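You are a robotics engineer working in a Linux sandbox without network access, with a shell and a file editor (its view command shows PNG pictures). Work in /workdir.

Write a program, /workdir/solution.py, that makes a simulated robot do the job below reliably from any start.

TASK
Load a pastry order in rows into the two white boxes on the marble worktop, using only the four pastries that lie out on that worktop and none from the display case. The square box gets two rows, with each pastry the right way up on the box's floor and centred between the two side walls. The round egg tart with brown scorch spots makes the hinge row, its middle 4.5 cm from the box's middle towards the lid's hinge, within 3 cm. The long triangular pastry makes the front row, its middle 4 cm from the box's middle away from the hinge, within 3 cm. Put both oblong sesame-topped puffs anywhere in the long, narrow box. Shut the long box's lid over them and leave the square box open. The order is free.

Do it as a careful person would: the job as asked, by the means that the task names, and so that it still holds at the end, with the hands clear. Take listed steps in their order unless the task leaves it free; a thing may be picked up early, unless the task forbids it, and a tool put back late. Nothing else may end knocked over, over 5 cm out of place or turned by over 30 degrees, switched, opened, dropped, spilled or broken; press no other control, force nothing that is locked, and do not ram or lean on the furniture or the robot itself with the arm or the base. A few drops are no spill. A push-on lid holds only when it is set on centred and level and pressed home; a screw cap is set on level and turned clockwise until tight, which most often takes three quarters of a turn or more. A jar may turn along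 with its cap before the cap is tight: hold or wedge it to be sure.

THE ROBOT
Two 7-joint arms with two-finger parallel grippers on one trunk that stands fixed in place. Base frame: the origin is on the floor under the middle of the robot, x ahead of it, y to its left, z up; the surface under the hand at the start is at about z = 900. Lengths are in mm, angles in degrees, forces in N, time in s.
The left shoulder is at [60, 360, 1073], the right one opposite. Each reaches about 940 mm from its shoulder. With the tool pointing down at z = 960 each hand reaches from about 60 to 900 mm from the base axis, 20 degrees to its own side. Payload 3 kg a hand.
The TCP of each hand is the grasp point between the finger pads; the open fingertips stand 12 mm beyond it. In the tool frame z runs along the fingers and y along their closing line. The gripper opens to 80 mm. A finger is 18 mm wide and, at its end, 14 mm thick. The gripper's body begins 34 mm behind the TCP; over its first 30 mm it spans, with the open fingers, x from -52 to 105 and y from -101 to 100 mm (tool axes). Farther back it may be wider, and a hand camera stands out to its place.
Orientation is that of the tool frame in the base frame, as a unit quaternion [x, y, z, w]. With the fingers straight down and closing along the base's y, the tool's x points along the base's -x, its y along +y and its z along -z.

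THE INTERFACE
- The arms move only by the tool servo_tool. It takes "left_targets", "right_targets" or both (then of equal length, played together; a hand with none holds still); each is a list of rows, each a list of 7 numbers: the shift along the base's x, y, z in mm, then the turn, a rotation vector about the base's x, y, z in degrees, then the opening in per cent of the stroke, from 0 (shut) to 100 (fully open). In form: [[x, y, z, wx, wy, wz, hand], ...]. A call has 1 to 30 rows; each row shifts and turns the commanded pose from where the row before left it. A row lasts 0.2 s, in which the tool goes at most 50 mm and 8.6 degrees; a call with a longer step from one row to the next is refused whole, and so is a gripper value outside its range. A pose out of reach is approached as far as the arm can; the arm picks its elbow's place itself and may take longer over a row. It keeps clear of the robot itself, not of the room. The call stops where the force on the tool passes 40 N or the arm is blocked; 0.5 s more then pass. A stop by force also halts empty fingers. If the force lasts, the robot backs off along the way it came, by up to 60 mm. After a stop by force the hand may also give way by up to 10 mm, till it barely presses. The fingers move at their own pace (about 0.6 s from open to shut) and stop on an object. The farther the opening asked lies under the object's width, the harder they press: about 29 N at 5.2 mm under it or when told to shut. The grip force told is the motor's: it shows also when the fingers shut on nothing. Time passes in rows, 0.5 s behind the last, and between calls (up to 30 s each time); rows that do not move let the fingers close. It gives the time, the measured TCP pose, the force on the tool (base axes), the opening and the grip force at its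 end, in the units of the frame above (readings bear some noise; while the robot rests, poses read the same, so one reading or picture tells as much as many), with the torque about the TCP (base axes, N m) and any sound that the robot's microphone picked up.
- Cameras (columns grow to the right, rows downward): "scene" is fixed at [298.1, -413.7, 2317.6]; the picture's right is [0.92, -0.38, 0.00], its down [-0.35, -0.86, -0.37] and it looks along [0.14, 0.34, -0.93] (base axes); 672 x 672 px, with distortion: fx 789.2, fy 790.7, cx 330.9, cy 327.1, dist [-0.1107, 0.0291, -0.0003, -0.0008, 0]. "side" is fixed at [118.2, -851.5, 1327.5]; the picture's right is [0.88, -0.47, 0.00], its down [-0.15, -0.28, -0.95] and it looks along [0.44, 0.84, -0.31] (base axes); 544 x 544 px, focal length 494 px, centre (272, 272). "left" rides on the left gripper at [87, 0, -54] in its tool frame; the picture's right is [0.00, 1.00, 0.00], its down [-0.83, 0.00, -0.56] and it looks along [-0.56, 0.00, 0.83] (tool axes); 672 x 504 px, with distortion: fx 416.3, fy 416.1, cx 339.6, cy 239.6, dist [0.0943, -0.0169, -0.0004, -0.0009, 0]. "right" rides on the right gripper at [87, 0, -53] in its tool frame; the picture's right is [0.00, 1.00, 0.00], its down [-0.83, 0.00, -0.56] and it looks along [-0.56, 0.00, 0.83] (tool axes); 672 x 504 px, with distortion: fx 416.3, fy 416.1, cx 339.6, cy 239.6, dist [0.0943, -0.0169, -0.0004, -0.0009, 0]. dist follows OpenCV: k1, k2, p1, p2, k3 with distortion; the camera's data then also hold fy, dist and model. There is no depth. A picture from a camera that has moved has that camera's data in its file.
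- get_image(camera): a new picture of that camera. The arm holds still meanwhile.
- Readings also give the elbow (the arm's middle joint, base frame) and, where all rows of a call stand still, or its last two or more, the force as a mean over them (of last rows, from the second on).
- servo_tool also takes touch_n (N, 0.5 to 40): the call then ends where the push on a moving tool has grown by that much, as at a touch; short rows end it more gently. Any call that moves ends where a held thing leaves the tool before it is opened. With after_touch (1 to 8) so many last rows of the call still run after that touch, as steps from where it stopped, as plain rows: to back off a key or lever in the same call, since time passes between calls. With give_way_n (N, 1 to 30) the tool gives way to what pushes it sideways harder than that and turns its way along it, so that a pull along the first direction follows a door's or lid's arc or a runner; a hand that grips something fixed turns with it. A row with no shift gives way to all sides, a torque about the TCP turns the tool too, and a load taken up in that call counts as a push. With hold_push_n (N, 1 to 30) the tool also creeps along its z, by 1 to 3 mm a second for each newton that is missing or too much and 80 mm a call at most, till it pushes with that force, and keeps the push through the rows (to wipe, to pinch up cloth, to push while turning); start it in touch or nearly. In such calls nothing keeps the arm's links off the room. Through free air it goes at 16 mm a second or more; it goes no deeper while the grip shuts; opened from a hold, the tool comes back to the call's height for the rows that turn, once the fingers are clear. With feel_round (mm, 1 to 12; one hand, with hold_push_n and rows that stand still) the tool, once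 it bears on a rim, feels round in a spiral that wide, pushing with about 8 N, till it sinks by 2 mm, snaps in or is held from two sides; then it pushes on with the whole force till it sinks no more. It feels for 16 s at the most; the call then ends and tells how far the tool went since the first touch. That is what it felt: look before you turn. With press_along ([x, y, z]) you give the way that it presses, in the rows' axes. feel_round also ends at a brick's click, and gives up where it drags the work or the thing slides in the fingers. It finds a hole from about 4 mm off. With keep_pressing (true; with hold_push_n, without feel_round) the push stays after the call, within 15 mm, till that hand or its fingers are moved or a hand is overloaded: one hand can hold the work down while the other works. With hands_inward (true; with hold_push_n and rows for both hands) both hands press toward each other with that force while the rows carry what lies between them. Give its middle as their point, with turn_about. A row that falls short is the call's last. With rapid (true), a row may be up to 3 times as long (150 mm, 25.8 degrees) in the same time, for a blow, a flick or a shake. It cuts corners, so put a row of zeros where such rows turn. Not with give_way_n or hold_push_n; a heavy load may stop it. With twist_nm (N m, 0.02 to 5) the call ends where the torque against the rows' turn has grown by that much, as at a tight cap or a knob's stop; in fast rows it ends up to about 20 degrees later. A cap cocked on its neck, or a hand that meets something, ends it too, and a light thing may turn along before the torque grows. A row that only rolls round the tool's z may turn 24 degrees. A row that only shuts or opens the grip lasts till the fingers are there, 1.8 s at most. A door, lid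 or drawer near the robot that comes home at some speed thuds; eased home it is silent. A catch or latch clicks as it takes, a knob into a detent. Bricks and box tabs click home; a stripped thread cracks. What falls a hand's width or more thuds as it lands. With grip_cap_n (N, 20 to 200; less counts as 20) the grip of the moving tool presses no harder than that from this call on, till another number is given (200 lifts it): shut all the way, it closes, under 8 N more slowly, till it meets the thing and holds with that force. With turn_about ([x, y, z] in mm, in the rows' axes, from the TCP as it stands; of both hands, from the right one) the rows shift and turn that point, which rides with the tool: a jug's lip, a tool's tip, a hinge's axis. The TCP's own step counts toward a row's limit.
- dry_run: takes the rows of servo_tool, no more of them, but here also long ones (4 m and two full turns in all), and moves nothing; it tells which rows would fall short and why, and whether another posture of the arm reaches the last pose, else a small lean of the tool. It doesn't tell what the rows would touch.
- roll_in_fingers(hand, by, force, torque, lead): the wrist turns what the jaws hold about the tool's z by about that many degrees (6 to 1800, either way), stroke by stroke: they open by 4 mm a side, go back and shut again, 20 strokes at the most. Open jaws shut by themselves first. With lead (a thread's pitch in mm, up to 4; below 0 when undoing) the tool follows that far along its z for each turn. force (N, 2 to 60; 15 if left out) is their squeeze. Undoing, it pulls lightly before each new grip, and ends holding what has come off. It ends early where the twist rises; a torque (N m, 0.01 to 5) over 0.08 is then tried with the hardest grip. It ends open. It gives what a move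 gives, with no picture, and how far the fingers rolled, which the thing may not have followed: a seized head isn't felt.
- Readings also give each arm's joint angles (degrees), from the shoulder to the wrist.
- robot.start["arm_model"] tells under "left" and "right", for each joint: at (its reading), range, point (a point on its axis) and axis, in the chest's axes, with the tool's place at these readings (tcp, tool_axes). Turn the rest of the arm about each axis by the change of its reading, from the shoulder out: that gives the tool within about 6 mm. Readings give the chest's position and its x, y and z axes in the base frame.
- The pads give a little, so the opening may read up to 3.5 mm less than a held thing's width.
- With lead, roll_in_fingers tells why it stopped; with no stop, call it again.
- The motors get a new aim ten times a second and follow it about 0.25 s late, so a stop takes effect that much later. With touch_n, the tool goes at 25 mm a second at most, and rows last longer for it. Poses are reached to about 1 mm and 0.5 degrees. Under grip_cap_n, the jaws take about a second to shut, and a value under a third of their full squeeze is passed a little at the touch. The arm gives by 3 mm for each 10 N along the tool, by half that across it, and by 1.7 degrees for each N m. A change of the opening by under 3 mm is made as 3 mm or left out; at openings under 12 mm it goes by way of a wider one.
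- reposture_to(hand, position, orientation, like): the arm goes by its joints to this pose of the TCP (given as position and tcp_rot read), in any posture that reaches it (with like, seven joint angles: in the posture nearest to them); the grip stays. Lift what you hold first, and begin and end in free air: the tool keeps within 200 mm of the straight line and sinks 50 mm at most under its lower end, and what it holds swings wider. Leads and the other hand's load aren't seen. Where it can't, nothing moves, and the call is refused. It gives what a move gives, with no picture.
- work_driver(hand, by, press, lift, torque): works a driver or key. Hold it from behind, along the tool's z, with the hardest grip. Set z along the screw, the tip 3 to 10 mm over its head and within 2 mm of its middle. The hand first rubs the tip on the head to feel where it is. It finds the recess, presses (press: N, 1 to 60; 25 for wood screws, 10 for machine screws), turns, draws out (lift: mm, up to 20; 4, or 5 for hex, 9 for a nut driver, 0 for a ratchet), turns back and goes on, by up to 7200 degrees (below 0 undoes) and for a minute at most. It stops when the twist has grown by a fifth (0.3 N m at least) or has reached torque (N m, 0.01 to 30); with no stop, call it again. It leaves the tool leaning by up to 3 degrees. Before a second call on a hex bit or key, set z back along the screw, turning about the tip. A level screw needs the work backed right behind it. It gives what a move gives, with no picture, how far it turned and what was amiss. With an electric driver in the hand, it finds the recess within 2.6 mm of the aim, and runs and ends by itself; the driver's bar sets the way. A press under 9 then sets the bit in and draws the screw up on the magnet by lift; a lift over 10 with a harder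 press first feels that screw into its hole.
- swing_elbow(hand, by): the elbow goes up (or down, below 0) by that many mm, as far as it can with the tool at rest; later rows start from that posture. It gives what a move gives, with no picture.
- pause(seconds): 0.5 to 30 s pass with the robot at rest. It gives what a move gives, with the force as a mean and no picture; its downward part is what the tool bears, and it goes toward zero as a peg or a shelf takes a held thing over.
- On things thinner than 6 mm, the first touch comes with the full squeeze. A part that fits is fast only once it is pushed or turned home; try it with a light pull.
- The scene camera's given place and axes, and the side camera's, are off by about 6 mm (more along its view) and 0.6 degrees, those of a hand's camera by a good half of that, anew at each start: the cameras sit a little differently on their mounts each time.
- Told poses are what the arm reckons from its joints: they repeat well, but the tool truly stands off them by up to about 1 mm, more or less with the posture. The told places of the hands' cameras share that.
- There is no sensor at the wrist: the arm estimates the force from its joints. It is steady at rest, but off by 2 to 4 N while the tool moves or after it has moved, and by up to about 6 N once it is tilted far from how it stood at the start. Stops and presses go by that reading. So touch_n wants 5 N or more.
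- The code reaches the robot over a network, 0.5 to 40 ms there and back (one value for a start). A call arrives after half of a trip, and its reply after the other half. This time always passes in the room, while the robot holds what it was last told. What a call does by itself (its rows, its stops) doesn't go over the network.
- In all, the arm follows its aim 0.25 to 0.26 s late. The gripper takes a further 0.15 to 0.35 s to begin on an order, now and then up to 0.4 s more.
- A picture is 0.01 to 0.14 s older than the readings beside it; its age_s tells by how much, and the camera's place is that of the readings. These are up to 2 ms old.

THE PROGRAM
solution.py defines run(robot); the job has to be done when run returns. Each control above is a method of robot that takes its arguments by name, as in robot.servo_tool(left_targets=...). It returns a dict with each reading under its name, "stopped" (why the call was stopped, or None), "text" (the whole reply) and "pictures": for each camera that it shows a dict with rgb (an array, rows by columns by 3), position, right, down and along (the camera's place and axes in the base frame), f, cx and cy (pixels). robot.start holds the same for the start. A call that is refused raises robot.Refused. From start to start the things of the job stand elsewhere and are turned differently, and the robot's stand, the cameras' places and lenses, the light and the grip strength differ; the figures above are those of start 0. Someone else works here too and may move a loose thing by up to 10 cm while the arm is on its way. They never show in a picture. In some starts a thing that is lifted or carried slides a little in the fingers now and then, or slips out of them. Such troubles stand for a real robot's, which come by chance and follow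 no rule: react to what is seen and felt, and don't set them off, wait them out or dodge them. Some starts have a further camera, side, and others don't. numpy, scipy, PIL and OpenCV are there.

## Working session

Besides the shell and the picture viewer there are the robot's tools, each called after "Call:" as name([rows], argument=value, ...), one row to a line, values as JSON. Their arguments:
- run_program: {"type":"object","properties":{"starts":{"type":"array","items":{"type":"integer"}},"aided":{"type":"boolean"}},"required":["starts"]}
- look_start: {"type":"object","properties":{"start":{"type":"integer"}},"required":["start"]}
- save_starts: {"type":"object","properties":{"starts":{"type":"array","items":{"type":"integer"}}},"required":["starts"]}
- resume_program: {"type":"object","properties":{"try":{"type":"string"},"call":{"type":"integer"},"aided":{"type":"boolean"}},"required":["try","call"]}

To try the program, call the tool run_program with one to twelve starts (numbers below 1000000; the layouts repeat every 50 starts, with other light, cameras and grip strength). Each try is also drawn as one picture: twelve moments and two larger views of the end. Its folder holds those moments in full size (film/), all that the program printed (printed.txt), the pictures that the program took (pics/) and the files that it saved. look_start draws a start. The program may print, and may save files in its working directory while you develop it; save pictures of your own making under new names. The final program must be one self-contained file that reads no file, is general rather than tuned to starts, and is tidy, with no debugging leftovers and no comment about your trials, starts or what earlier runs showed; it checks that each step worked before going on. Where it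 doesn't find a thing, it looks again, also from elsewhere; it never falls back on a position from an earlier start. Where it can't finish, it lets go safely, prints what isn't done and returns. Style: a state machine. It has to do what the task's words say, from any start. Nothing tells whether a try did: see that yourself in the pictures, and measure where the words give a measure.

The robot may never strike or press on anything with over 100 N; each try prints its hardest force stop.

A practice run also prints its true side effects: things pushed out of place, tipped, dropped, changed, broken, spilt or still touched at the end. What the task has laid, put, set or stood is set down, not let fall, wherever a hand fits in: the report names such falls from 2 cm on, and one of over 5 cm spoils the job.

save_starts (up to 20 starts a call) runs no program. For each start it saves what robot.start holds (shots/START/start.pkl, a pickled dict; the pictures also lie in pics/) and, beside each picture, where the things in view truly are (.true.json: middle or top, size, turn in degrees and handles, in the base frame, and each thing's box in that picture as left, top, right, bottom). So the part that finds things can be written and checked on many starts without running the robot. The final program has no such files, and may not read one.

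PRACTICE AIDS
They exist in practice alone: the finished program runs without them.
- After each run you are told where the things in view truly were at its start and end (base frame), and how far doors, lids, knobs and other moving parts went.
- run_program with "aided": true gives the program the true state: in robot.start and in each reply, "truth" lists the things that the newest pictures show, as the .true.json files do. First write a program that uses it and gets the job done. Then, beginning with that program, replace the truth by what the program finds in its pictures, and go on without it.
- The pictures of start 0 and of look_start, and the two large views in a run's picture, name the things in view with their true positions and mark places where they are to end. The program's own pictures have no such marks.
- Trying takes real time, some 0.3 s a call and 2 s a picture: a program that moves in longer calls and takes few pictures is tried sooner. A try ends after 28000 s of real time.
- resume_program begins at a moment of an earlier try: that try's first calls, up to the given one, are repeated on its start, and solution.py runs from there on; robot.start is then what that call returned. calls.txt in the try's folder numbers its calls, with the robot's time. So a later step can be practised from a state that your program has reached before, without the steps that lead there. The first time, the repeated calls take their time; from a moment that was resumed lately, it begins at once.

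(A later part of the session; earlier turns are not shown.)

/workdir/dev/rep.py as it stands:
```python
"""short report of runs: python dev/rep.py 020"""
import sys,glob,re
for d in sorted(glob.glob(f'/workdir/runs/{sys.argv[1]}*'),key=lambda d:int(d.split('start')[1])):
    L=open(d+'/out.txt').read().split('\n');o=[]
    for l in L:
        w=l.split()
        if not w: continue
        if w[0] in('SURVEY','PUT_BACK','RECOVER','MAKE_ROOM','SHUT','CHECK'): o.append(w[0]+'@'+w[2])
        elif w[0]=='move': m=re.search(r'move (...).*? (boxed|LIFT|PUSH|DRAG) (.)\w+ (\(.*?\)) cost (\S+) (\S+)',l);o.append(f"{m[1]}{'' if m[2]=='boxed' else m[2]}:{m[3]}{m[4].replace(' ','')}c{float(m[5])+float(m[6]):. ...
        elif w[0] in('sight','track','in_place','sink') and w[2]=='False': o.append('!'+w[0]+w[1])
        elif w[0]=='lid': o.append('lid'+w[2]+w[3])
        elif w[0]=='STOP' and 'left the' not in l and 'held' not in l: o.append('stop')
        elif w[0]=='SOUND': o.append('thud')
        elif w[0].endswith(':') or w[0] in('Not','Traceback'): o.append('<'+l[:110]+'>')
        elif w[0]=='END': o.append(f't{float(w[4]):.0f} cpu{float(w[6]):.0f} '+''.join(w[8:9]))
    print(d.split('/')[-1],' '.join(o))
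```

Call:
run_program(starts=[170,171,172,173,174,175,176,177,178,179,180,181], aided=true)

```text
start 170: the program ran to its end; ended at 615 s after 481 calls; force stops 0; side effects: none; picture: runs/069_start170/film.png
truly, at the start (base frame, mm): portuguese egg tart middle [579.0, 453.0, 915.0], turned 98.0 degrees; four-tart box top [573.0, 180.0, 901.0], turned 91.0 degrees; curry puff middle [420.0, 431.0, 918.0], turned -95.0 degrees; sesame pork puff middle [422.0, -26.0, 919.0], turned -153.0 degrees; long puff box top [621.0, -87.0, 901.0], turned -45.0 degrees; sesame pork puff middle [376.0, -229.0, 919.0], turned -2.0 degrees; long puff box lid middle [662.0, -47.0, 1008.0], turned to 98.0 degrees (shut 0.0, open 115.0); four-tart box lid middle [442.0, 177.0, 1038.0], turned to 115.0 degrees (shut 0.0, open 115.0); four-tart box middle [573.0, 180.0, 925.0], turned 91.0 degrees; long puff box middle [621.0, -87.0, 926.0], turned -45.0 degrees; tongs middle [525.0, -363.0, 915.0], turned -5.0 degrees
truly, at the end (base frame, mm): portuguese egg tart middle [527.0, 178.0, 919.0], turned -40.0 degrees; four-tart box top [573.0, 180.0, 901.0], turned 91.0 degrees; curry puff middle [611.0, 179.0, 922.0], turned -89.0 degrees; sesame pork puff middle [650.0, -113.0, 923.0], turned -135.0 degrees; sesame pork puff middle [598.0, -60.0, 923.0], turned -136.0 degrees; long puff box lid middle [618.0, -91.0, 952.0], turned to -0.0 degrees (shut 0.0, open 115.0)
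truly, parts that move: long puff box lid turns from 0 (shut) to 115 (open) degrees: 98 at the start, -0 to 98 on the way, -0 at the end; four-tart box lid turns from 0 (shut) to 115 (open) degrees: 115 at the start, 115 to 115 on the way, 115 at the end

start 171: the program ran to its end; ended at 719 s after 543 calls; force stops 0; side effects: none; picture: runs/069_start171/film.png
truly, at the start (base frame, mm): portuguese egg tart middle [652.0, 498.0, 915.0], turned -18.0 degrees; four-tart box top [593.0, 268.0, 901.0], turned 80.0 degrees; curry puff middle [426.0, 437.0, 918.0], turned -88.0 degrees; sesame pork puff middle [610.0, 113.0, 919.0], turned -8.0 degrees; long puff box top [671.0, -24.0, 901.0], turned 32.0 degrees; sesame pork puff middle [439.0, -166.0, 919.0], turned -91.0 degrees; long puff box lid middle [641.0, 25.0, 1008.0], turned to 98.0 degrees (shut 0.0, open 115.0); four-tart box lid middle [464.0, 292.0, 1038.0], turned to 115.0 degrees (shut 0.0, open 115.0); four-tart box middle [593.0, 268.0, 925.0], turned 80.0 degrees; long puff box middle [671.0, -24.0, 926.0], turned 32.0 degrees; tongs middle [603.0, -288.0, 915.0], turned 2.0 degrees
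truly, at the end (base frame, mm): portuguese egg tart middle [548.0, 276.0, 919.0], turned -155.0 degrees; four-tart box top [593.0, 268.0, 901.0], turned 80.0 degrees; curry puff middle [631.0, 260.0, 922.0], turned -100.0 degrees; sesame pork puff middle [641.0, -44.0, 923.0], turned 123.0 degrees; sesame pork puff middle [704.0, -3.0, 923.0], turned -60.0 degrees; long puff box lid middle [674.0, -29.0, 952.0], turned to -0.0 degrees (shut 0.0, open 115.0)
truly, parts that move: long puff box lid turns from 0 (shut) to 115 (open) degrees: 98 at the start, -0 to 98 on the way, -0 at the end; four-tart box lid turns from 0 (shut) to 115 (open) degrees: 115 at the start, 115 to 115 on the way, 115 at the end

start 172: the program ran to its end; ended at 636 s after 516 calls; force stops 0; side effects: none; picture: runs/069_start172/film.png
truly, at the start (base frame, mm): portuguese egg tart middle [617.0, 451.0, 915.0], turned 24.0 degrees; four-tart box top [560.0, 87.0, 901.0], turned 13.0 degrees; curry puff middle [416.0, 488.0, 918.0], turned -86.0 degrees; sesame pork puff middle [508.0, -115.0, 919.0], turned 29.0 degrees; long puff box top [620.0, -287.0, 901.0], turned -86.0 degrees; sesame pork puff middle [471.0, -216.0, 919.0], turned 12.0 degrees; long puff box lid middle [677.0, -283.0, 1008.0], turned to 98.0 degrees (shut 0.0, open 115.0); four-tart box lid middle [530.0, 215.0, 1038.0], turned to 115.0 degrees (shut 0.0, open 115.0); long puff box middle [620.0, -287.0, 926.0], turned -86.0 degrees; four-tart box middle [560.0, 87.0, 925.0], turned 13.0 degrees; tongs middle [592.0, -515.0, 915.0], turned 4.0 degrees
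truly, at the end (base frame, mm): portuguese egg tart middle [551.0, 128.0, 919.0], turned -49.0 degrees; four-tart box top [560.0, 87.0, 901.0], turned 13.0 degrees; curry puff middle [570.0, 49.0, 922.0], turned -166.0 degrees; sesame pork puff middle [616.0, -251.0, 923.0], turned 4.0 degrees; sesame pork puff middle [619.0, -324.0, 923.0], turned 3.0 degrees; long puff box lid middle [614.0, -288.0, 952.0], turned to -0.0 degrees (shut 0.0, open 115.0)
truly, parts that move: long puff box lid turns from 0 (shut) to 115 (open) degrees: 98 at the start, -0 to 98 on the way, -0 at the end; four-tart box lid turns from 0 (shut) to 115 (open) degrees: 115 at the start, 115 to 115 on the way, 115 at the end

start 173: the program ran to its end; ended at 618 s after 476 calls; force stops 0; side effects: none; picture: runs/069_start173/film.png
truly, at the start (base frame, mm): portuguese egg tart middle [444.0, 165.0, 915.0], turned 177.0 degrees; four-tart box top [590.0, -2.0, 901.0], turned -64.0 degrees; curry puff middle [470.0, 332.0, 918.0], turned -88.0 degrees; sesame pork puff middle [419.0, -229.0, 919.0], turned 94.0 degrees; long puff box top [631.0, -218.0, 901.0], turned 22.0 degrees; sesame pork puff middle [448.0, -384.0, 919.0], turned 140.0 degrees; long puff box lid middle [610.0, -165.0, 1008.0], turned to 98.0 degrees (shut 0.0, open 115.0); four-tart box lid middle [707.0, 56.0, 1038.0], turned to 115.0 degrees (shut 0.0, open 115.0); four-tart box middle [590.0, -2.0, 925.0], turned -64.0 degrees; tongs middle [613.0, -515.0, 915.0], turned 2.0 degrees; tea bag sachet middle [681.0, 442.0, 910.0], turned -88.0 degrees; long puff box middle [631.0, -218.0, 926.0], turned 22.0 degrees; tea bag sachet middle [756.0, 445.0, 910.0], turned -87.0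 degrees
truly, at the end (base frame, mm): portuguese egg tart middle [629.0, 17.0, 919.0], turned 127.0 degrees; four-tart box top [590.0, -2.0, 901.0], turned -64.0 degrees; curry puff middle [557.0, -24.0, 922.0], turned -63.0 degrees; sesame pork puff middle [667.0, -205.0, 923.0], turned 112.0 degrees; sesame pork puff middle [597.0, -231.0, 923.0], turned -70.0 degrees; long puff box lid middle [634.0, -224.0, 952.0], turned to -0.0 degrees (shut 0.0, open 115.0)
truly, parts that move: long puff box lid turns from 0 (shut) to 115 (open) degrees: 98 at the start, -0 to 98 on the way, -0 at the end; four-tart box lid turns from 0 (shut) to 115 (open) degrees: 115 at the start, 115 to 115 on the way, 115 at the end

start 174: the program ran to its end; ended at 609 s after 471 calls; force stops 0; side effects: none; picture: runs/069_start174/film.png
truly, at the start (base frame, mm): portuguese egg tart middle [756.0, 519.0, 915.0], turned 128.0 degrees; four-tart box top [639.0, 261.0, 901.0], turned -94.0 degrees; curry puff middle [533.0, 491.0, 918.0], turned -94.0 degrees; sesame pork puff middle [532.0, -9.0, 919.0], turned -6.0 degrees; long puff box top [693.0, -24.0, 901.0], turned 8.0 degrees; sesame pork puff middle [444.0, -202.0, 919.0], turned -13.0 degrees; long puff box lid middle [684.0, 33.0, 1008.0], turned to 98.0 degrees (shut 0.0, open 115.0); four-tart box middle [639.0, 261.0, 925.0], turned -94.0 degrees; four-tart box lid middle [770.0, 251.0, 1038.0], turned to 115.0 degrees (shut 0.0, open 115.0); long puff box middle [693.0, -24.0, 926.0], turned 8.0 degrees; tongs middle [589.0, -363.0, 915.0], turned -4.0 degrees
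truly, at the end (base frame, mm): portuguese egg tart middle [684.0, 255.0, 919.0], turned 11.0 degrees; four-tart box top [639.0, 261.0, 901.0], turned -94.0 degrees; curry puff middle [601.0, 257.0, 922.0], turned -91.0 degrees; sesame pork puff middle [730.0, -20.0, 923.0], turned 99.0 degrees; sesame pork puff middle [657.0, -31.0, 923.0], turned 96.0 degrees; long puff box lid middle [694.0, -30.0, 952.0], turned to -0.0 degrees (shut 0.0, open 115.0)
truly, parts that move: long puff box lid turns from 0 (shut) to 115 (open) degrees: 98 at the start, -0 to 98 on the way, -0 at the end; four-tart box lid turns from 0 (shut) to 115 (open) degrees: 115 at the start, 115 to 115 on the way, 115 at the end

start 175: the program ran to its end; ended at 729 s after 546 calls; force stops 0; side effects: none; picture: runs/069_start175/film.png
truly, at the start (base frame, mm): portuguese egg tart middle [545.0, 481.0, 915.0], turned 177.0 degrees; four-tart box top [590.0, 211.0, 901.0], turned -84.0 degrees; curry puff middle [409.0, 291.0, 918.0], turned -84.0 degrees; sesame pork puff middle [435.0, -60.0, 919.0], turned -119.0 degrees; long puff box top [690.0, -75.0, 901.0], turned 78.0 degrees; sesame pork puff middle [541.0, -129.0, 919.0], turned 70.0 degrees; long puff box lid middle [634.0, -63.0, 1008.0], turned to 98.0 degrees (shut 0.0, open 115.0); four-tart box lid middle [720.0, 225.0, 1038.0], turned to 115.0 degrees (shut 0.0, open 115.0); four-tart box middle [590.0, 211.0, 925.0], turned -84.0 degrees; long puff box middle [690.0, -75.0, 926.0], turned 78.0 degrees; tongs middle [648.0, -411.0, 915.0], turned 6.0 degrees
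truly, at the end (base frame, mm): portuguese egg tart middle [634.0, 215.0, 919.0], turned -141.0 degrees; four-tart box top [590.0, 211.0, 901.0], turned -84.0 degrees; curry puff middle [554.0, 202.0, 922.0], turned -82.0 degrees; sesame pork puff middle [695.0, -35.0, 923.0], turned -12.0 degrees; long puff box top [689.0, -74.0, 901.0], turned 79.0 degrees; sesame pork puff middle [683.0, -111.0, 923.0], turned 167.0 degrees; long puff box lid middle [694.0, -75.0, 952.0], turned to -0.0 degrees (shut 0.0, open 115.0)
truly, parts that move: long puff box lid turns from 0 (shut) to 115 (open) degrees: 98 at the start, -0 to 98 on the way, -0 at the end; four-tart box lid turns from 0 (shut) to 115 (open) degrees: 115 at the start, 115 to 115 on the way, 115 at the end

start 176: the program ran to its end; ended at 649 s after 513 calls; force stops 0; side effects: none; picture: runs/069_start176/film.png
truly, at the start (base frame, mm): portuguese egg tart middle [533.0, 499.0, 915.0], turned -132.0 degrees; four-tart box top [557.0, 60.0, 901.0], turned 118.0 degrees; curry puff middle [454.0, 364.0, 918.0], turned -95.0 degrees; sesame pork puff middle [436.0, -128.0, 919.0], turned 40.0 degrees; long puff box top [589.0, -243.0, 901.0], turned -57.0 degrees; sesame pork puff middle [363.0, -264.0, 919.0], turned -116.0 degrees; long puff box lid middle [637.0, -212.0, 1008.0], turned to 98.0 degrees (shut 0.0, open 115.0); long puff box middle [589.0, -243.0, 926.0], turned -57.0 degrees; four-tart box middle [557.0, 60.0, 925.0], turned 118.0 degrees; four-tart box lid middle [442.0, -2.0, 1038.0], turned to 115.0 degrees (shut 0.0, open 115.0); tongs middle [513.0, -520.0, 915.0], turned -5.0 degrees
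truly, at the end (base frame, mm): portuguese egg tart middle [517.0, 38.0, 919.0], turned 102.0 degrees; four-tart box top [557.0, 60.0, 901.0], turned 118.0 degrees; curry puff middle [590.0, 77.0, 922.0], turned -61.0 degrees; sesame pork puff middle [606.0, -274.0, 923.0], turned 34.0 degrees; sesame pork puff middle [569.0, -213.0, 923.0], turned 32.0 degrees; long puff box lid middle [584.0, -246.0, 952.0], turned to -0.0 degrees (shut 0.0, open 115.0)
truly, parts that move: long puff box lid turns from 0 (shut) to 115 (open) degrees: 98 at the start, -0 to 98 on the way, -0 at the end; four-tart box lid turns from 0 (shut) to 115 (open) degrees: 115 at the start, 115 to 115 on the way, 115 at the end

start 177: the program ran to its end; ended at 618 s after 477 calls; force stops 0; side effects: none; picture: runs/069_start177/film.png
truly, at the start (base frame, mm): portuguese egg tart middle [619.0, 319.0, 915.0], turned -61.0 degrees; four-tart box top [593.0, 154.0, 901.0], turned -88.0 degrees; curry puff middle [449.0, 537.0, 918.0], turned -88.0 degrees; sesame pork puff middle [567.0, -7.0, 919.0], turned -4.0 degrees; long puff box top [651.0, -189.0, 901.0], turned -36.0 degrees; sesame pork puff middle [472.0, -107.0, 919.0], turned -123.0 degrees; long puff box lid middle [685.0, -143.0, 1008.0], turned to 98.0 degrees (shut 0.0, open 115.0); four-tart box lid middle [724.0, 160.0, 1038.0], turned to 115.0 degrees (shut 0.0, open 115.0); four-tart box middle [593.0, 154.0, 925.0], turned -88.0 degrees; long puff box middle [651.0, -189.0, 926.0], turned -36.0 degrees; tongs middle [614.0, -471.0, 915.0], turned 2.0 degrees
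truly, at the end (base frame, mm): portuguese egg tart middle [638.0, 156.0, 919.0], turned 14.0 degrees; four-tart box top [593.0, 154.0, 901.0], turned -88.0 degrees; curry puff middle [556.0, 148.0, 922.0], turned -82.0 degrees; sesame pork puff middle [621.0, -168.0, 923.0], turned 56.0 degrees; sesame pork puff middle [682.0, -211.0, 923.0], turned -130.0 degrees; long puff box lid middle [648.0, -194.0, 952.0], turned to -0.0 degrees (shut 0.0, open 115.0)
truly, parts that move: long puff box lid turns from 0 (shut) to 115 (open) degrees: 98 at the start, -0 to 98 on the way, -0 at the end; four-tart box lid turns from 0 (shut) to 115 (open) degrees: 115 at the start, 115 to 115 on the way, 115 at the end

start 178: the program ran to its end; ended at 602 s after 467 calls; force stops 0; side effects: none; picture: runs/069_start178/film.png
truly, at the start (base frame, mm): portuguese egg tart middle [698.0, 382.0, 915.0], turned 18.0 degrees; four-tart box top [574.0, 13.0, 901.0], turned 57.0 degrees; curry puff middle [522.0, 267.0, 918.0], turned -97.0 degrees; sesame pork puff middle [364.0, -147.0, 919.0], turned -6.0 degrees; long puff box top [609.0, -244.0, 901.0], turned -25.0 degrees; sesame pork puff middle [426.0, -281.0, 919.0], turned 173.0 degrees; long puff box lid middle [633.0, -192.0, 1008.0], turned to 98.0 degrees (shut 0.0, open 115.0); four-tart box lid middle [465.0, 84.0, 1038.0], turned to 115.0 degrees (shut 0.0, open 115.0); long puff box middle [609.0, -244.0, 926.0], turned -25.0 degrees; tongs middle [500.0, -464.0, 915.0], turned -7.0 degrees; four-tart box middle [574.0, 13.0, 925.0], turned 57.0 degrees
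truly, at the end (base frame, mm): portuguese egg tart middle [536.0, 37.0, 919.0], turned -142.0 degrees; four-tart box top [575.0, 13.0, 901.0], turned 57.0 degrees; curry puff middle [610.0, -7.0, 922.0], turned -123.0 degrees; sesame pork puff middle [644.0, -258.0, 923.0], turned -114.0 degrees; sesame pork puff middle [577.0, -228.0, 923.0], turned -116.0 degrees; long puff box lid middle [607.0, -249.0, 952.0], turned to -0.0 degrees (shut 0.0, open 115.0)
truly, parts that move: long puff box lid turns from 0 (shut) to 115 (open) degrees: 98 at the start, -0 to 98 on the way, -0 at the end; four-tart box lid turns from 0 (shut) to 115 (open) degrees: 115 at the start, 115 to 115 on the way, 115 at the end

start 179: the program ran to its end; ended at 724 s after 551 calls; force stops 0; side effects: none; picture: runs/069_start179/film.png
truly, at the start (base frame, mm): portuguese egg tart middle [481.0, 488.0, 915.0], turned 172.0 degrees; four-tart box top [601.0, 221.0, 901.0], turned -72.0 degrees; curry puff middle [433.0, 238.0, 918.0], turned -88.0 degrees; sesame pork puff middle [545.0, 49.0, 919.0], turned 29.0 degrees; long puff box top [661.0, -199.0, 901.0], turned 58.0 degrees; sesame pork puff middle [503.0, -225.0, 919.0], turned -27.0 degrees; long puff box lid middle [612.0, -169.0, 1008.0], turned to 98.0 degrees (shut 0.0, open 115.0); long puff box middle [661.0, -199.0, 926.0], turned 58.0 degrees; tongs middle [620.0, -390.0, 915.0], turned 2.0 degrees; four-tart box lid middle [725.0, 261.0, 1038.0], turned to 115.0 degrees (shut 0.0, open 115.0); four-tart box middle [601.0, 221.0, 925.0], turned -72.0 degrees
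truly, at the end (base frame, mm): portuguese egg tart middle [643.0, 232.0, 919.0], turned -134.0 degrees; four-tart box top [601.0, 221.0, 901.0], turned -72.0 degrees; curry puff middle [566.0, 205.0, 922.0], turned -67.0 degrees; sesame pork puff middle [642.0, -231.0, 923.0], turned 148.0 degrees; long puff box top [661.0, -199.0, 901.0], turned 58.0 degrees; sesame pork puff middle [681.0, -169.0, 923.0], turned 145.0 degrees; long puff box lid middle [666.0, -202.0, 952.0], turned to -0.0 degrees (shut 0.0, open 115.0)
truly, parts that move: long puff box lid turns from 0 (shut) to 115 (open) degrees: 98 at the start, -0 to 98 on the way, -0 at the end; four-tart box lid turns from 0 (shut) to 115 (open) degrees: 115 at the start, 115 to 115 on the way, 115 at the end

start 180: the program ran to its end; ended at 600 s after 480 calls; force stops 0; side effects: none; picture: runs/069_start180/film.png
truly, at the start (base frame, mm): portuguese egg tart middle [646.0, 396.0, 915.0], turned -68.0 degrees; four-tart box top [632.0, 160.0, 901.0], turned -18.0 degrees; curry puff middle [535.0, 430.0, 918.0], turned -90.0 degrees; sesame pork puff middle [510.0, -83.0, 919.0], turned 69.0 degrees; long puff box top [697.0, -202.0, 901.0], turned 4.0 degrees; sesame pork puff middle [467.0, -263.0, 919.0], turned 1.0 degrees; long puff box lid middle [693.0, -145.0, 1008.0], turned to 98.0 degrees (shut 0.0, open 115.0); four-tart box lid middle [671.0, 285.0, 1038.0], turned to 115.0 degrees (shut 0.0, open 115.0); four-tart box middle [632.0, 160.0, 925.0], turned -18.0 degrees; tongs middle [611.0, -383.0, 915.0], turned 0.0 degrees; long puff box middle [697.0, -202.0, 926.0], turned 4.0 degrees
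truly, at the end (base frame, mm): portuguese egg tart middle [648.0, 204.0, 919.0], turned 129.0 degrees; four-tart box top [632.0, 160.0, 901.0], turned -18.0 degrees; curry puff middle [626.0, 124.0, 922.0], turned -13.0 degrees; sesame pork puff middle [734.0, -201.0, 923.0], turned 92.0 degrees; long puff box top [697.0, -202.0, 901.0], turned 4.0 degrees; sesame pork puff middle [662.0, -207.0, 923.0], turned 94.0 degrees; long puff box lid middle [698.0, -208.0, 952.0], turned to -0.0 degrees (shut 0.0, open 115.0)
truly, parts that move: long puff box lid turns from 0 (shut) to 115 (open) degrees: 98 at the start, -0 to 98 on the way, -0 at the end; four-tart box lid turns from 0 (shut) to 115 (open) degrees: 115 at the start, 115 to 115 on the way, 115 at the end

start 181: the program ran to its end; ended at 591 s after 467 calls; force stops 0; side effects: none; picture: runs/069_start181/film.png
truly, at the start (base frame, mm): portuguese egg tart middle [646.0, 481.0, 915.0], turned 69.0 degrees; four-tart box top [604.0, 265.0, 901.0], turned 135.0 degrees; curry puff middle [445.0, 525.0, 918.0], turned -94.0 degrees; sesame pork puff middle [394.0, 182.0, 919.0], turned -98.0 degrees; long puff box top [621.0, -115.0, 901.0], turned -148.0 degrees; sesame pork puff middle [404.0, -225.0, 919.0], turned -70.0 degrees; long puff box lid middle [651.0, -164.0, 1008.0], turned to 98.0 degrees (shut 0.0, open 115.0); four-tart box lid middle [512.0, 172.0, 1038.0], turned to 115.0 degrees (shut 0.0, open 115.0); four-tart box middle [604.0, 265.0, 925.0], turned 135.0 degrees; long puff box middle [621.0, -115.0, 926.0], turned -148.0 degrees; tongs middle [543.0, -319.0, 915.0], turned -4.0 degrees
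truly, at the end (base frame, mm): portuguese egg tart middle [573.0, 233.0, 919.0], turned -17.0 degrees; four-tart box top [604.0, 265.0, 901.0], turned 135.0 degrees; curry puff middle [630.0, 289.0, 922.0], turned -45.0 degrees; sesame pork puff middle [591.0, -136.0, 923.0], turned 121.0 degrees; sesame pork puff middle [653.0, -94.0, 923.0], turned -59.0 degrees; long puff box lid middle [618.0, -111.0, 952.0], turned to -0.0 degrees (shut 0.0, open 115.0)
truly, parts that move: long puff box lid turns from 0 (shut) to 115 (open) degrees: 98 at the start, -0 to 98 on the way, -0 at the end; four-tart box lid turns from 0 (shut) to 115 (open) degrees: 115 at the start, 115 to 115 on the way, 115 at the end
```

```bash
cd /workdir && python dev/rep.py 069
```

```text
069_start170 SURVEY@0 ses:r(-13,0)c8 ses:r(-13,0)c8 SHUT@238 thud lid1[-0.0] tri:l(-5,0)c7 triPUSH:l(25,0)c12 stop triPUSH:l(-13,0)c13 egg:l(-18,0)c7 CHECK@463 t615 cpu94 276
069_start171 SURVEY@0 ses:r(-13,0)c8 ses:r(-18,-5)c15 sesDRAG:l(-9,0)c5 ses:l(-13,0)c9 SHUT@312 thud lid1[-0.0] tri:l(-5,0)c7 triPUSH:l(-9,0)c7 egg:l(-13,0)c5 CHECK@526 t719 cpu143 284
069_start172 SURVEY@0 ses:r(-13,0)c8 ses:r(-18,0)c10 SHUT@237 thud lid1[-0.0] tri:l(0,0)c6 triPUSH:r(0,0)c0 egg:l(25,0)c11 CHECK@496 t636 cpu88 280
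069_start173 SURVEY@0 ses:r(-13,0)c8 ses:r(-18,0)c8 ses:r(-18,0)c9 SHUT@245 thud lid1[-0.0] tri:l(0,0)c6 triPUSH:r(0,0)c0 egg:r(-5,0)c2 CHECK@457 t618 cpu99 286
069_start174 SURVEY@0 ses:r(-13,0)c8 ses:r(-18,0)c8 SHUT@233 thud lid1[-0.0] tri:l(0,0)c6 triPUSH:l(0,0)c0 egg:l(-18,0)c10 CHECK@448 t609 cpu85 284
069_start175 SURVEY@0 ses:r(-13,0)c8 sesDRAG:l(0,0)c3 ses:r(-18,0)c8 SHUT@315 thud lid1[-0.0] tri:l(-9,0)c9 triPUSH:l(0,0)c0 egg:l(-5,0)c2 CHECK@526 t729 cpu126 288
069_start176 SURVEY@0 ses:r(-18,0)c10 ses:l(-13,0)c11 SHUT@264 thud lid1[-0.0] tri:r(-13,0)c10 triPUSH:r(-13,0)c13 egg:l(-18,0)c7 CHECK@495 t649 cpu92 293
069_start177 SURVEY@0 ses:r(-18,5)c11 ses:r(-13,-5)c14 SHUT@249 thud lid1[-0.0] tri:l(0,0)c6 triPUSH:l(0,0)c0 egg:l(-5,0)c2 CHECK@460 t618 cpu90 288
069_start178 SURVEY@0 ses:r(-13,0)c8 ses:r(-13,0)c8 SHUT@236 lid0[-0.0] tri:l(0,0)c6 triPUSH:l(-9,0)c7 egg:l(-13,0)c5 CHECK@444 t602 cpu88 285
069_start179 SURVEY@0 ses:r(-13,0)c8 ses:r(-13,0)c8 SHUT@269 lid1[-0.0] triDRAG:l(0,0)c3 tri:r(0,0)c6 triPUSH:l(0,0)c0 egg:l(-5,0)c2 CHECK@530 t724 cpu110 289
069_start180 SURVEY@0 ses:r(-13,0)c8 ses:r(-13,5)c13 SHUT@246 lid1[-0.0] tri:l(0,0)c6 triPUSH:l(0,0)c1 egg:l(33,0)c14 CHECK@462 t600 cpu89 285
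069_start181 SURVEY@0 ses:l(-13,0)c8 ses:r(-18,0)c9 SHUT@255 thud lid1[-0.0] tri:l(16,0)c14 triPUSH:l(25,0)c12 egg:l(-18,0)c7 CHECK@450 t591 cpu87 286
```

```bash
cd /workdir; dev/mk final && cp solution.py /tmp/final_070.py && grep -n -i -E "open\(|pickle|truth|import |print\(" solution.py
```

```text
undefined {'trouble', 'col', 'tocsr'} unused set() long []
built
5:import itertools
6:import math
7:from collections import Counter
8:from contextlib import suppress
9:from dataclasses import dataclass
10:from enum import Enum, auto
11:from functools import cache, cached_property, lru_cache
13:import cv2
14:import numpy as np
15:from scipy.sparse.csgraph import dijkstra
16:from scipy.spatial import KDTree
17:from scipy.spatial.transform import Rotation
1435:                print(f"{state.name}: {trouble}")
1826:            print(f"Not done: {count} {shape.name} not in its place.")
1828:            print("Not done: the long box's lid is not shut.")
```

Call:
run_program(starts=[40,41,42,43,44,45,46,47,48,49], aided=false)

```text
start 40: the program ran to its end; ended at 675 s after 531 calls; force stops 0; side effects: none; picture: runs/070_start40/film.png
truly, at the start (base frame, mm): portuguese egg tart middle [701.0, 447.0, 915.0], turned -51.0 degrees; four-tart box top [604.0, 151.0, 901.0], turned 42.0 degrees; curry puff middle [482.0, 379.0, 918.0], turned -88.0 degrees; sesame pork puff middle [476.0, -75.0, 919.0], turned 73.0 degrees; long puff box top [705.0, -141.0, 901.0], turned -164.0 degrees; sesame pork puff middle [646.0, -319.0, 919.0], turned -119.0 degrees; long puff box lid middle [720.0, -196.0, 1008.0], turned to 98.0 degrees (shut 0.0, open 115.0); four-tart box lid middle [517.0, 248.0, 1038.0], turned to 115.0 degrees (shut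 0.0, open 115.0); four-tart box middle [604.0, 151.0, 925.0], turned 42.0 degrees; tongs middle [636.0, -411.0, 915.0], turned 2.0 degrees; long puff box middle [705.0, -141.0, 926.0], turned -164.0 degrees
truly, at the end (base frame, mm): portuguese egg tart middle [575.0, 183.0, 919.0], turned 167.0 degrees; four-tart box top [604.0, 151.0, 901.0], turned 42.0 degrees; curry puff middle [631.0, 118.0, 922.0], turned -138.0 degrees; sesame pork puff middle [669.0, -152.0, 923.0], turned 106.0 degrees; sesame pork puff middle [742.0, -132.0, 923.0], turned 104.0 degrees; long puff box lid middle [703.0, -136.0, 952.0], turned to -0.0 degrees (shut 0.0, open 115.0)
truly, parts that move: long puff box lid turns from 0 (shut) to 115 (open) degrees: 98 at the start, -0 to 98 on the way, -0 at the end; four-tart box lid turns from 0 (shut) to 115 (open) degrees: 115 at the start, 115 to 115 on the way, 115 at the end

start 41: the program ran to its end; ended at 771 s after 616 calls; force stops 0; side effects: none; picture: runs/070_start41/film.png
truly, at the start (base frame, mm): portuguese egg tart middle [571.0, 581.0, 915.0], turned -79.0 degrees; four-tart box top [627.0, 383.0, 901.0], turned 21.0 degrees; curry puff middle [462.0, 521.0, 918.0], turned -93.0 degrees; sesame pork puff middle [482.0, -56.0, 919.0], turned 82.0 degrees; long puff box top [638.0, 118.0, 901.0], turned -88.0 degrees; sesame pork puff middle [608.0, -42.0, 919.0], turned -166.0 degrees; long puff box lid middle [695.0, 119.0, 1008.0], turned to 98.0 degrees (shut 0.0, open 115.0); four-tart box lid middle [579.0, 505.0, 1038.0], turned to 115.0 degrees (shut 0.0, open 115.0); four-tart box middle [627.0, 383.0, 925.0], turned 21.0 degrees; long puff box middle [638.0, 118.0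, 926.0], turned -88.0 degrees; tongs middle [596.0, -264.0, 915.0], turned -3.0 degrees; tea bag sachet middle [741.0, 681.0, 910.0], turned -93.0 degrees
truly, at the end (base frame, mm): portuguese egg tart middle [610.0, 425.0, 919.0], turned 52.0 degrees; four-tart box top [627.0, 383.0, 901.0], turned 21.0 degrees; curry puff middle [646.0, 350.0, 922.0], turned 26.0 degrees; sesame pork puff middle [638.0, 80.0, 923.0], turned 2.0 degrees; sesame pork puff middle [637.0, 156.0, 923.0], turned 179.0 degrees; long puff box lid middle [632.0, 118.0, 952.0], turned to -0.0 degrees (shut 0.0, open 115.0); four-tart box lid middle [579.0, 505.0, 1038.0], turned to 115.0 degrees (shut 0.0, open 115.0)
truly, parts that move: long puff box lid turns from 0 (shut) to 115 (open) degrees: 98 at the start, -0 to 98 on the way, -0 at the end; four-tart box lid turns from 0 (shut) to 115 (open) degrees: 115 at the start, 115 to 115 on the way, 115 at the end

start 42: the program ran to its end; ended at 591 s after 468 calls; force stops 0; side effects: none; picture: runs/070_start42/film.png
truly, at the start (base frame, mm): portuguese egg tart middle [670.0, 410.0, 915.0], turned -11.0 degrees; four-tart box top [583.0, 192.0, 901.0], turned 99.0 degrees; curry puff middle [469.0, 627.0, 918.0], turned -83.0 degrees; sesame pork puff middle [489.0, -5.0, 919.0], turned -129.0 degrees; long puff box top [674.0, -58.0, 901.0], turned 2.0 degrees; sesame pork puff middle [595.0, -305.0, 919.0], turned -8.0 degrees; long puff box lid middle [672.0, 0.0, 1008.0], turned to 98.0 degrees (shut 0.0, open 115.0); four-tart box lid middle [454.0, 171.0, 1038.0], turned to 115.0 degrees (shut 0.0, open 115.0); long puff box middle [674.0, -58.0, 926.0], turned 2.0 degrees; four-tart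 box middle [583.0, 192.0, 925.0], turned 99.0 degrees; tongs middle [661.0, -420.0, 915.0], turned 7.0 degrees
truly, at the end (base frame, mm): portuguese egg tart middle [538.0, 184.0, 919.0], turned -96.0 degrees; four-tart box top [584.0, 192.0, 901.0], turned 99.0 degrees; curry puff middle [621.0, 198.0, 922.0], turned -81.0 degrees; sesame pork puff middle [712.0, -56.0, 923.0], turned -88.0 degrees; sesame pork puff middle [636.0, -61.0, 923.0], turned 91.0 degrees; long puff box lid middle [674.0, -63.0, 952.0], turned to -0.0 degrees (shut 0.0, open 115.0)
truly, parts that move: long puff box lid turns from 0 (shut) to 115 (open) degrees: 98 at the start, -0 to 98 on the way, -0 at the end; four-tart box lid turns from 0 (shut) to 115 (open) degrees: 115 at the start, 115 to 115 on the way, 115 at the end

start 43: the program ran to its end; ended at 686 s after 536 calls; force stops 0; side effects: none; picture: runs/070_start43/film.png
truly, at the start (base frame, mm): portuguese egg tart middle [641.0, 470.0, 915.0], turned -11.0 degrees; four-tart box top [588.0, 214.0, 901.0], turned 0.0 degrees; curry puff middle [423.0, 476.0, 918.0], turned -88.0 degrees; sesame pork puff middle [438.0, 32.0, 919.0], turned -137.0 degrees; long puff box top [657.0, -162.0, 901.0], turned -111.0 degrees; sesame pork puff middle [498.0, -265.0, 919.0], turned 75.0 degrees; long puff box lid middle [711.0, -183.0, 1008.0], turned to 98.0 degrees (shut 0.0, open 115.0); four-tart box lid middle [588.0, 345.0, 1038.0], turned to 115.0 degrees (shut 0.0, open 115.0); four-tart box middle [588.0, 214.0, 925.0], turned 0.0 degrees; tongs middle [583.0, -355.0, 915.0], turned 2.0 degrees; long puff box middle [657.0, -162.0, 926.0], turned -111.0 degrees
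truly, at the end (base frame, mm): portuguese egg tart middle [587.0, 257.0, 919.0], turned -166.0 degrees; four-tart box top [588.0, 214.0, 901.0], turned 0.0 degrees; curry puff middle [593.0, 177.0, 922.0], turned 0.0 degrees; sesame pork puff middle [647.0, -199.0, 923.0], turned 159.0 degrees; sesame pork puff middle [673.0, -130.0, 923.0], turned 157.0 degrees; long puff box lid middle [653.0, -161.0, 952.0], turned to -0.0 degrees (shut 0.0, open 115.0)
truly, parts that move: long puff box lid turns from 0 (shut) to 115 (open) degrees: 98 at the start, -0 to 98 on the way, -0 at the end; four-tart box lid turns from 0 (shut) to 115 (open) degrees: 115 at the start, 115 to 115 on the way, 115 at the end

start 44: the program ran to its end; ended at 702 s after 544 calls; force stops 0; side effects: none; picture: runs/070_start44/film.png
truly, at the start (base frame, mm): portuguese egg tart middle [689.0, 552.0, 915.0], turned -127.0 degrees; four-tart box top [645.0, 285.0, 901.0], turned -7.0 degrees; curry puff middle [460.0, 570.0, 918.0], turned -92.0 degrees; sesame pork puff middle [709.0, 88.0, 919.0], turned 26.0 degrees; long puff box top [648.0, -42.0, 901.0], turned 15.0 degrees; sesame pork puff middle [488.0, -111.0, 919.0], turned 99.0 degrees; long puff box lid middle [633.0, 13.0, 1008.0], turned to 98.0 degrees (shut 0.0, open 115.0); four-tart box lid middle [660.0, 415.0, 1038.0], turned to 115.0 degrees (shut 0.0, open 115.0); long puff box middle [648.0, -42.0, 926.0], turned 15.0 degrees; four-tart box middle [645.0, 285.0, 925.0], turned -7.0 degrees; tongs middle [586.0, -238.0, 915.0], turned -2.0 degrees
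truly, at the end (base frame, mm): portuguese egg tart middle [649.0, 327.0, 919.0], turned 90.0 degrees; four-tart box top [645.0, 285.0, 901.0], turned -7.0 degrees; curry puff middle [646.0, 249.0, 922.0], turned -1.0 degrees; sesame pork puff middle [612.0, -54.0, 923.0], turned 105.0 degrees; sesame pork puff middle [686.0, -34.0, 923.0], turned 102.0 degrees; long puff box lid middle [649.0, -48.0, 952.0], turned to -0.0 degrees (shut 0.0, open 115.0)
truly, parts that move: long puff box lid turns from 0 (shut) to 115 (open) degrees: 98 at the start, -0 to 98 on the way, -0 at the end; four-tart box lid turns from 0 (shut) to 115 (open) degrees: 115 at the start, 115 to 115 on the way, 115 at the end

start 45: the program ran to its end; ended at 711 s after 566 calls; force stops 0; side effects: none; picture: runs/070_start45/film.png
truly, at the start (base frame, mm): portuguese egg tart middle [687.0, 510.0, 915.0], turned 55.0 degrees; four-tart box top [606.0, 56.0, 901.0], turned -174.0 degrees; curry puff middle [497.0, 458.0, 918.0], turned -89.0 degrees; sesame pork puff middle [477.0, -183.0, 919.0], turned 117.0 degrees; long puff box top [659.0, -209.0, 901.0], turned 27.0 degrees; sesame pork puff middle [530.0, -376.0, 919.0], turned -147.0 degrees; long puff box lid middle [633.0, -158.0, 1008.0], turned to 98.0 degrees (shut 0.0, open 115.0); four-tart box lid middle [620.0, -74.0, 1038.0], turned to 115.0 degrees (shut 0.0, open 115.0); long puff box middle [659.0, -209.0, 926.0], turned 27.0 degrees; four-tart box middle [606.0, 56.0, 925.0], turned -174.0 degrees
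truly, at the end (base frame, mm): portuguese egg tart middle [610.0, 10.0, 919.0], turned -61.0 degrees; four-tart box top [606.0, 56.0, 901.0], turned -174.0 degrees; curry puff middle [598.0, 91.0, 922.0], turned -169.0 degrees; sesame pork puff middle [692.0, -190.0, 923.0], turned -62.0 degrees; long puff box top [659.0, -208.0, 901.0], turned 27.0 degrees; sesame pork puff middle [627.0, -224.0, 923.0], turned -65.0 degrees; long puff box lid middle [633.0, -157.0, 1008.0], turned to 98.0 degrees (shut 0.0, open 115.0)
truly, parts that move: long puff box lid turns from 0 (shut) to 115 (open) degrees: 98 at the start, 98 to 98 on the way, 98 at the end; four-tart box lid turns from 0 (shut) to 115 (open) degrees: 115 at the start, 115 to 115 on the way, 115 at the end
SHUT: no room for a hand at the long box
SHUT: no room for a hand at the long box
SHUT: no room for a hand at the long box
Not done: the long box's lid is not shut.

start 46: the program ran to its end; ended at 684 s after 510 calls; force stops 0; side effects: none; picture: runs/070_start46/film.png
truly, at the start (base frame, mm): portuguese egg tart middle [609.0, 615.0, 915.0], turned -127.0 degrees; four-tart box top [577.0, 313.0, 901.0], turned -15.0 degrees; curry puff middle [442.0, 598.0, 918.0], turned -87.0 degrees; sesame pork puff middle [503.0, 69.0, 919.0], turned -105.0 degrees; long puff box top [629.0, -105.0, 901.0], turned -80.0 degrees; sesame pork puff middle [502.0, -197.0, 919.0], turned -179.0 degrees; long puff box lid middle [685.0, -95.0, 1008.0], turned to 98.0 degrees (shut 0.0, open 115.0); four-tart box lid middle [610.0, 440.0, 1038.0], turned to 115.0 degrees (shut 0.0, open 115.0); four-tart box middle [577.0, 313.0, 925.0], turned -15.0 degrees; long puff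 box middle [629.0, -105.0, 926.0], turned -80.0 degrees; tongs middle [588.0, -281.0, 915.0], turned 3.0 degrees
truly, at the end (base frame, mm): portuguese egg tart middle [591.0, 360.0, 919.0], turned -131.0 degrees; four-tart box top [577.0, 313.0, 901.0], turned -15.0 degrees; curry puff middle [573.0, 277.0, 922.0], turned -12.0 degrees; sesame pork puff middle [637.0, -142.0, 923.0], turned -170.0 degrees; sesame pork puff middle [626.0, -69.0, 923.0], turned -172.0 degrees; long puff box lid middle [624.0, -106.0, 952.0], turned to -0.0 degrees (shut 0.0, open 115.0)
truly, parts that move: long puff box lid turns from 0 (shut) to 115 (open) degrees: 98 at the start, -0 to 98 on the way, -0 at the end; four-tart box lid turns from 0 (shut) to 115 (open) degrees: 115 at the start, 115 to 115 on the way, 115 at the end

start 47: the program ran to its end; ended at 677 s after 534 calls; force stops 0; side effects: none; picture: runs/070_start47/film.png
truly, at the start (base frame, mm): portuguese egg tart middle [547.0, 308.0, 915.0], turned -57.0 degrees; four-tart box top [643.0, 79.0, 901.0], turned 25.0 degrees; curry puff middle [406.0, 219.0, 918.0], turned -93.0 degrees; sesame pork puff middle [483.0, -107.0, 919.0], turned -40.0 degrees; long puff box top [663.0, -222.0, 901.0], turned -93.0 degrees; sesame pork puff middle [445.0, -258.0, 919.0], turned 51.0 degrees; long puff box lid middle [720.0, -225.0, 1008.0], turned to 98.0 degrees (shut 0.0, open 115.0); four-tart box lid middle [588.0, 197.0, 1038.0], turned to 115.0 degrees (shut 0.0, open 115.0); long puff box middle [663.0, -222.0, 926.0], turned -93.0 degrees; four-tart box middle [643.0, 79.0, 925.0], turned 25.0 degrees; tongs middle [605.0, -445.0, 915.0], turned -3.0 degrees
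truly, at the end (base frame, mm): portuguese egg tart middle [621.0, 120.0, 919.0], turned 95.0 degrees; four-tart box top [643.0, 78.0, 901.0], turned 25.0 degrees; curry puff middle [661.0, 42.0, 922.0], turned -155.0 degrees; sesame pork puff middle [663.0, -259.0, 923.0], turned 178.0 degrees; long puff box top [663.0, -222.0, 901.0], turned -93.0 degrees; sesame pork puff middle [668.0, -186.0, 923.0], turned 175.0 degrees; long puff box lid middle [658.0, -222.0, 952.0], turned to -0.0 degrees (shut 0.0, open 115.0)
truly, parts that move: long puff box lid turns from 0 (shut) to 115 (open) degrees: 98 at the start, -0 to 98 on the way, -0 at the end; four-tart box lid turns from 0 (shut) to 115 (open) degrees: 115 at the start, 115 to 115 on the way, 115 at the end

start 48: the program ran to its end; ended at 618 s after 484 calls; force stops 0; side effects: none; picture: runs/070_start48/film.png
truly, at the start (base frame, mm): portuguese egg tart middle [692.0, 483.0, 915.0], turned 23.0 degrees; four-tart box top [643.0, 213.0, 901.0], turned -51.0 degrees; curry puff middle [495.0, 575.0, 918.0], turned -94.0 degrees; sesame pork puff middle [444.0, 25.0, 919.0], turned 169.0 degrees; long puff box top [640.0, -76.0, 901.0], turned -59.0 degrees; sesame pork puff middle [449.0, -264.0, 919.0], turned -14.0 degrees; long puff box lid middle [689.0, -46.0, 1008.0], turned to 98.0 degrees (shut 0.0, open 115.0); four-tart box lid middle [745.0, 296.0, 1038.0], turned to 115.0 degrees (shut 0.0, open 115.0); long puff box middle [640.0, -76.0, 926.0], turned -59.0 degrees; four-tart box middle [643.0, 213.0, 925.0], turned -51.0 degrees; tongs middle [569.0, -398.0, 915.0], turned -4.0 degrees
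truly, at the end (base frame, mm): portuguese egg tart middle [676.0, 241.0, 919.0], turned 95.0 degrees; four-tart box top [643.0, 213.0, 901.0], turned -51.0 degrees; curry puff middle [613.0, 188.0, 922.0], turned 130.0 degrees; sesame pork puff middle [623.0, -43.0, 923.0], turned -148.0 degrees; sesame pork puff middle [658.0, -107.0, 923.0], turned 28.0 degrees; long puff box lid middle [636.0, -78.0, 952.0], turned to -0.0 degrees (shut 0.0, open 115.0)
truly, parts that move: long puff box lid turns from 0 (shut) to 115 (open) degrees: 98 at the start, -0 to 98 on the way, -0 at the end; four-tart box lid turns from 0 (shut) to 115 (open) degrees: 115 at the start, 115 to 115 on the way, 115 at the end

start 49: the program ran to its end; ended at 642 s after 488 calls; force stops 0; side effects: none; picture: runs/070_start49/film.png
truly, at the start (base frame, mm): portuguese egg tart middle [649.0, 318.0, 915.0], turned 58.0 degrees; four-tart box top [684.0, 135.0, 901.0], turned 171.0 degrees; curry puff middle [483.0, 432.0, 918.0], turned -84.0 degrees; sesame pork puff middle [508.0, -42.0, 919.0], turned 6.0 degrees; long puff box top [736.0, -129.0, 901.0], turned 1.0 degrees; sesame pork puff middle [501.0, -144.0, 919.0], turned 39.0 degrees; long puff box lid middle [735.0, -71.0, 1008.0], turned to 98.0 degrees (shut 0.0, open 115.0); four-tart box lid middle [663.0, 6.0, 1038.0], turned to 115.0 degrees (shut 0.0, open 115.0); four-tart box middle [684.0, 135.0, 925.0], turned 171.0 degrees; long puff box middle [736.0, -129.0, 926.0], turned 1.0 degrees
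truly, at the end (base frame, mm): portuguese egg tart middle [677.0, 90.0, 919.0], turned 11.0 degrees; four-tart box top [684.0, 135.0, 901.0], turned 171.0 degrees; curry puff middle [692.0, 174.0, 922.0], turned -9.0 degrees; sesame pork puff middle [698.0, -131.0, 923.0], turned 91.0 degrees; long puff box top [736.0, -129.0, 901.0], turned 1.0 degrees; sesame pork puff middle [771.0, -131.0, 923.0], turned 90.0 degrees; long puff box lid middle [735.0, -72.0, 1008.0], turned to 98.0 degrees (shut 0.0, open 115.0)
truly, parts that move: long puff box lid turns from 0 (shut) to 115 (open) degrees: 98 at the start, 98 to 98 on the way, 98 at the end; four-tart box lid turns from 0 (shut) to 115 (open) degrees: 115 at the start, 115 to 115 on the way, 115 at the end
SHUT: no room for a hand at the long box
SHUT: no room for a hand at the long box
SHUT: no room for a hand at the long box
Not done: the long box's lid is not shut.
```

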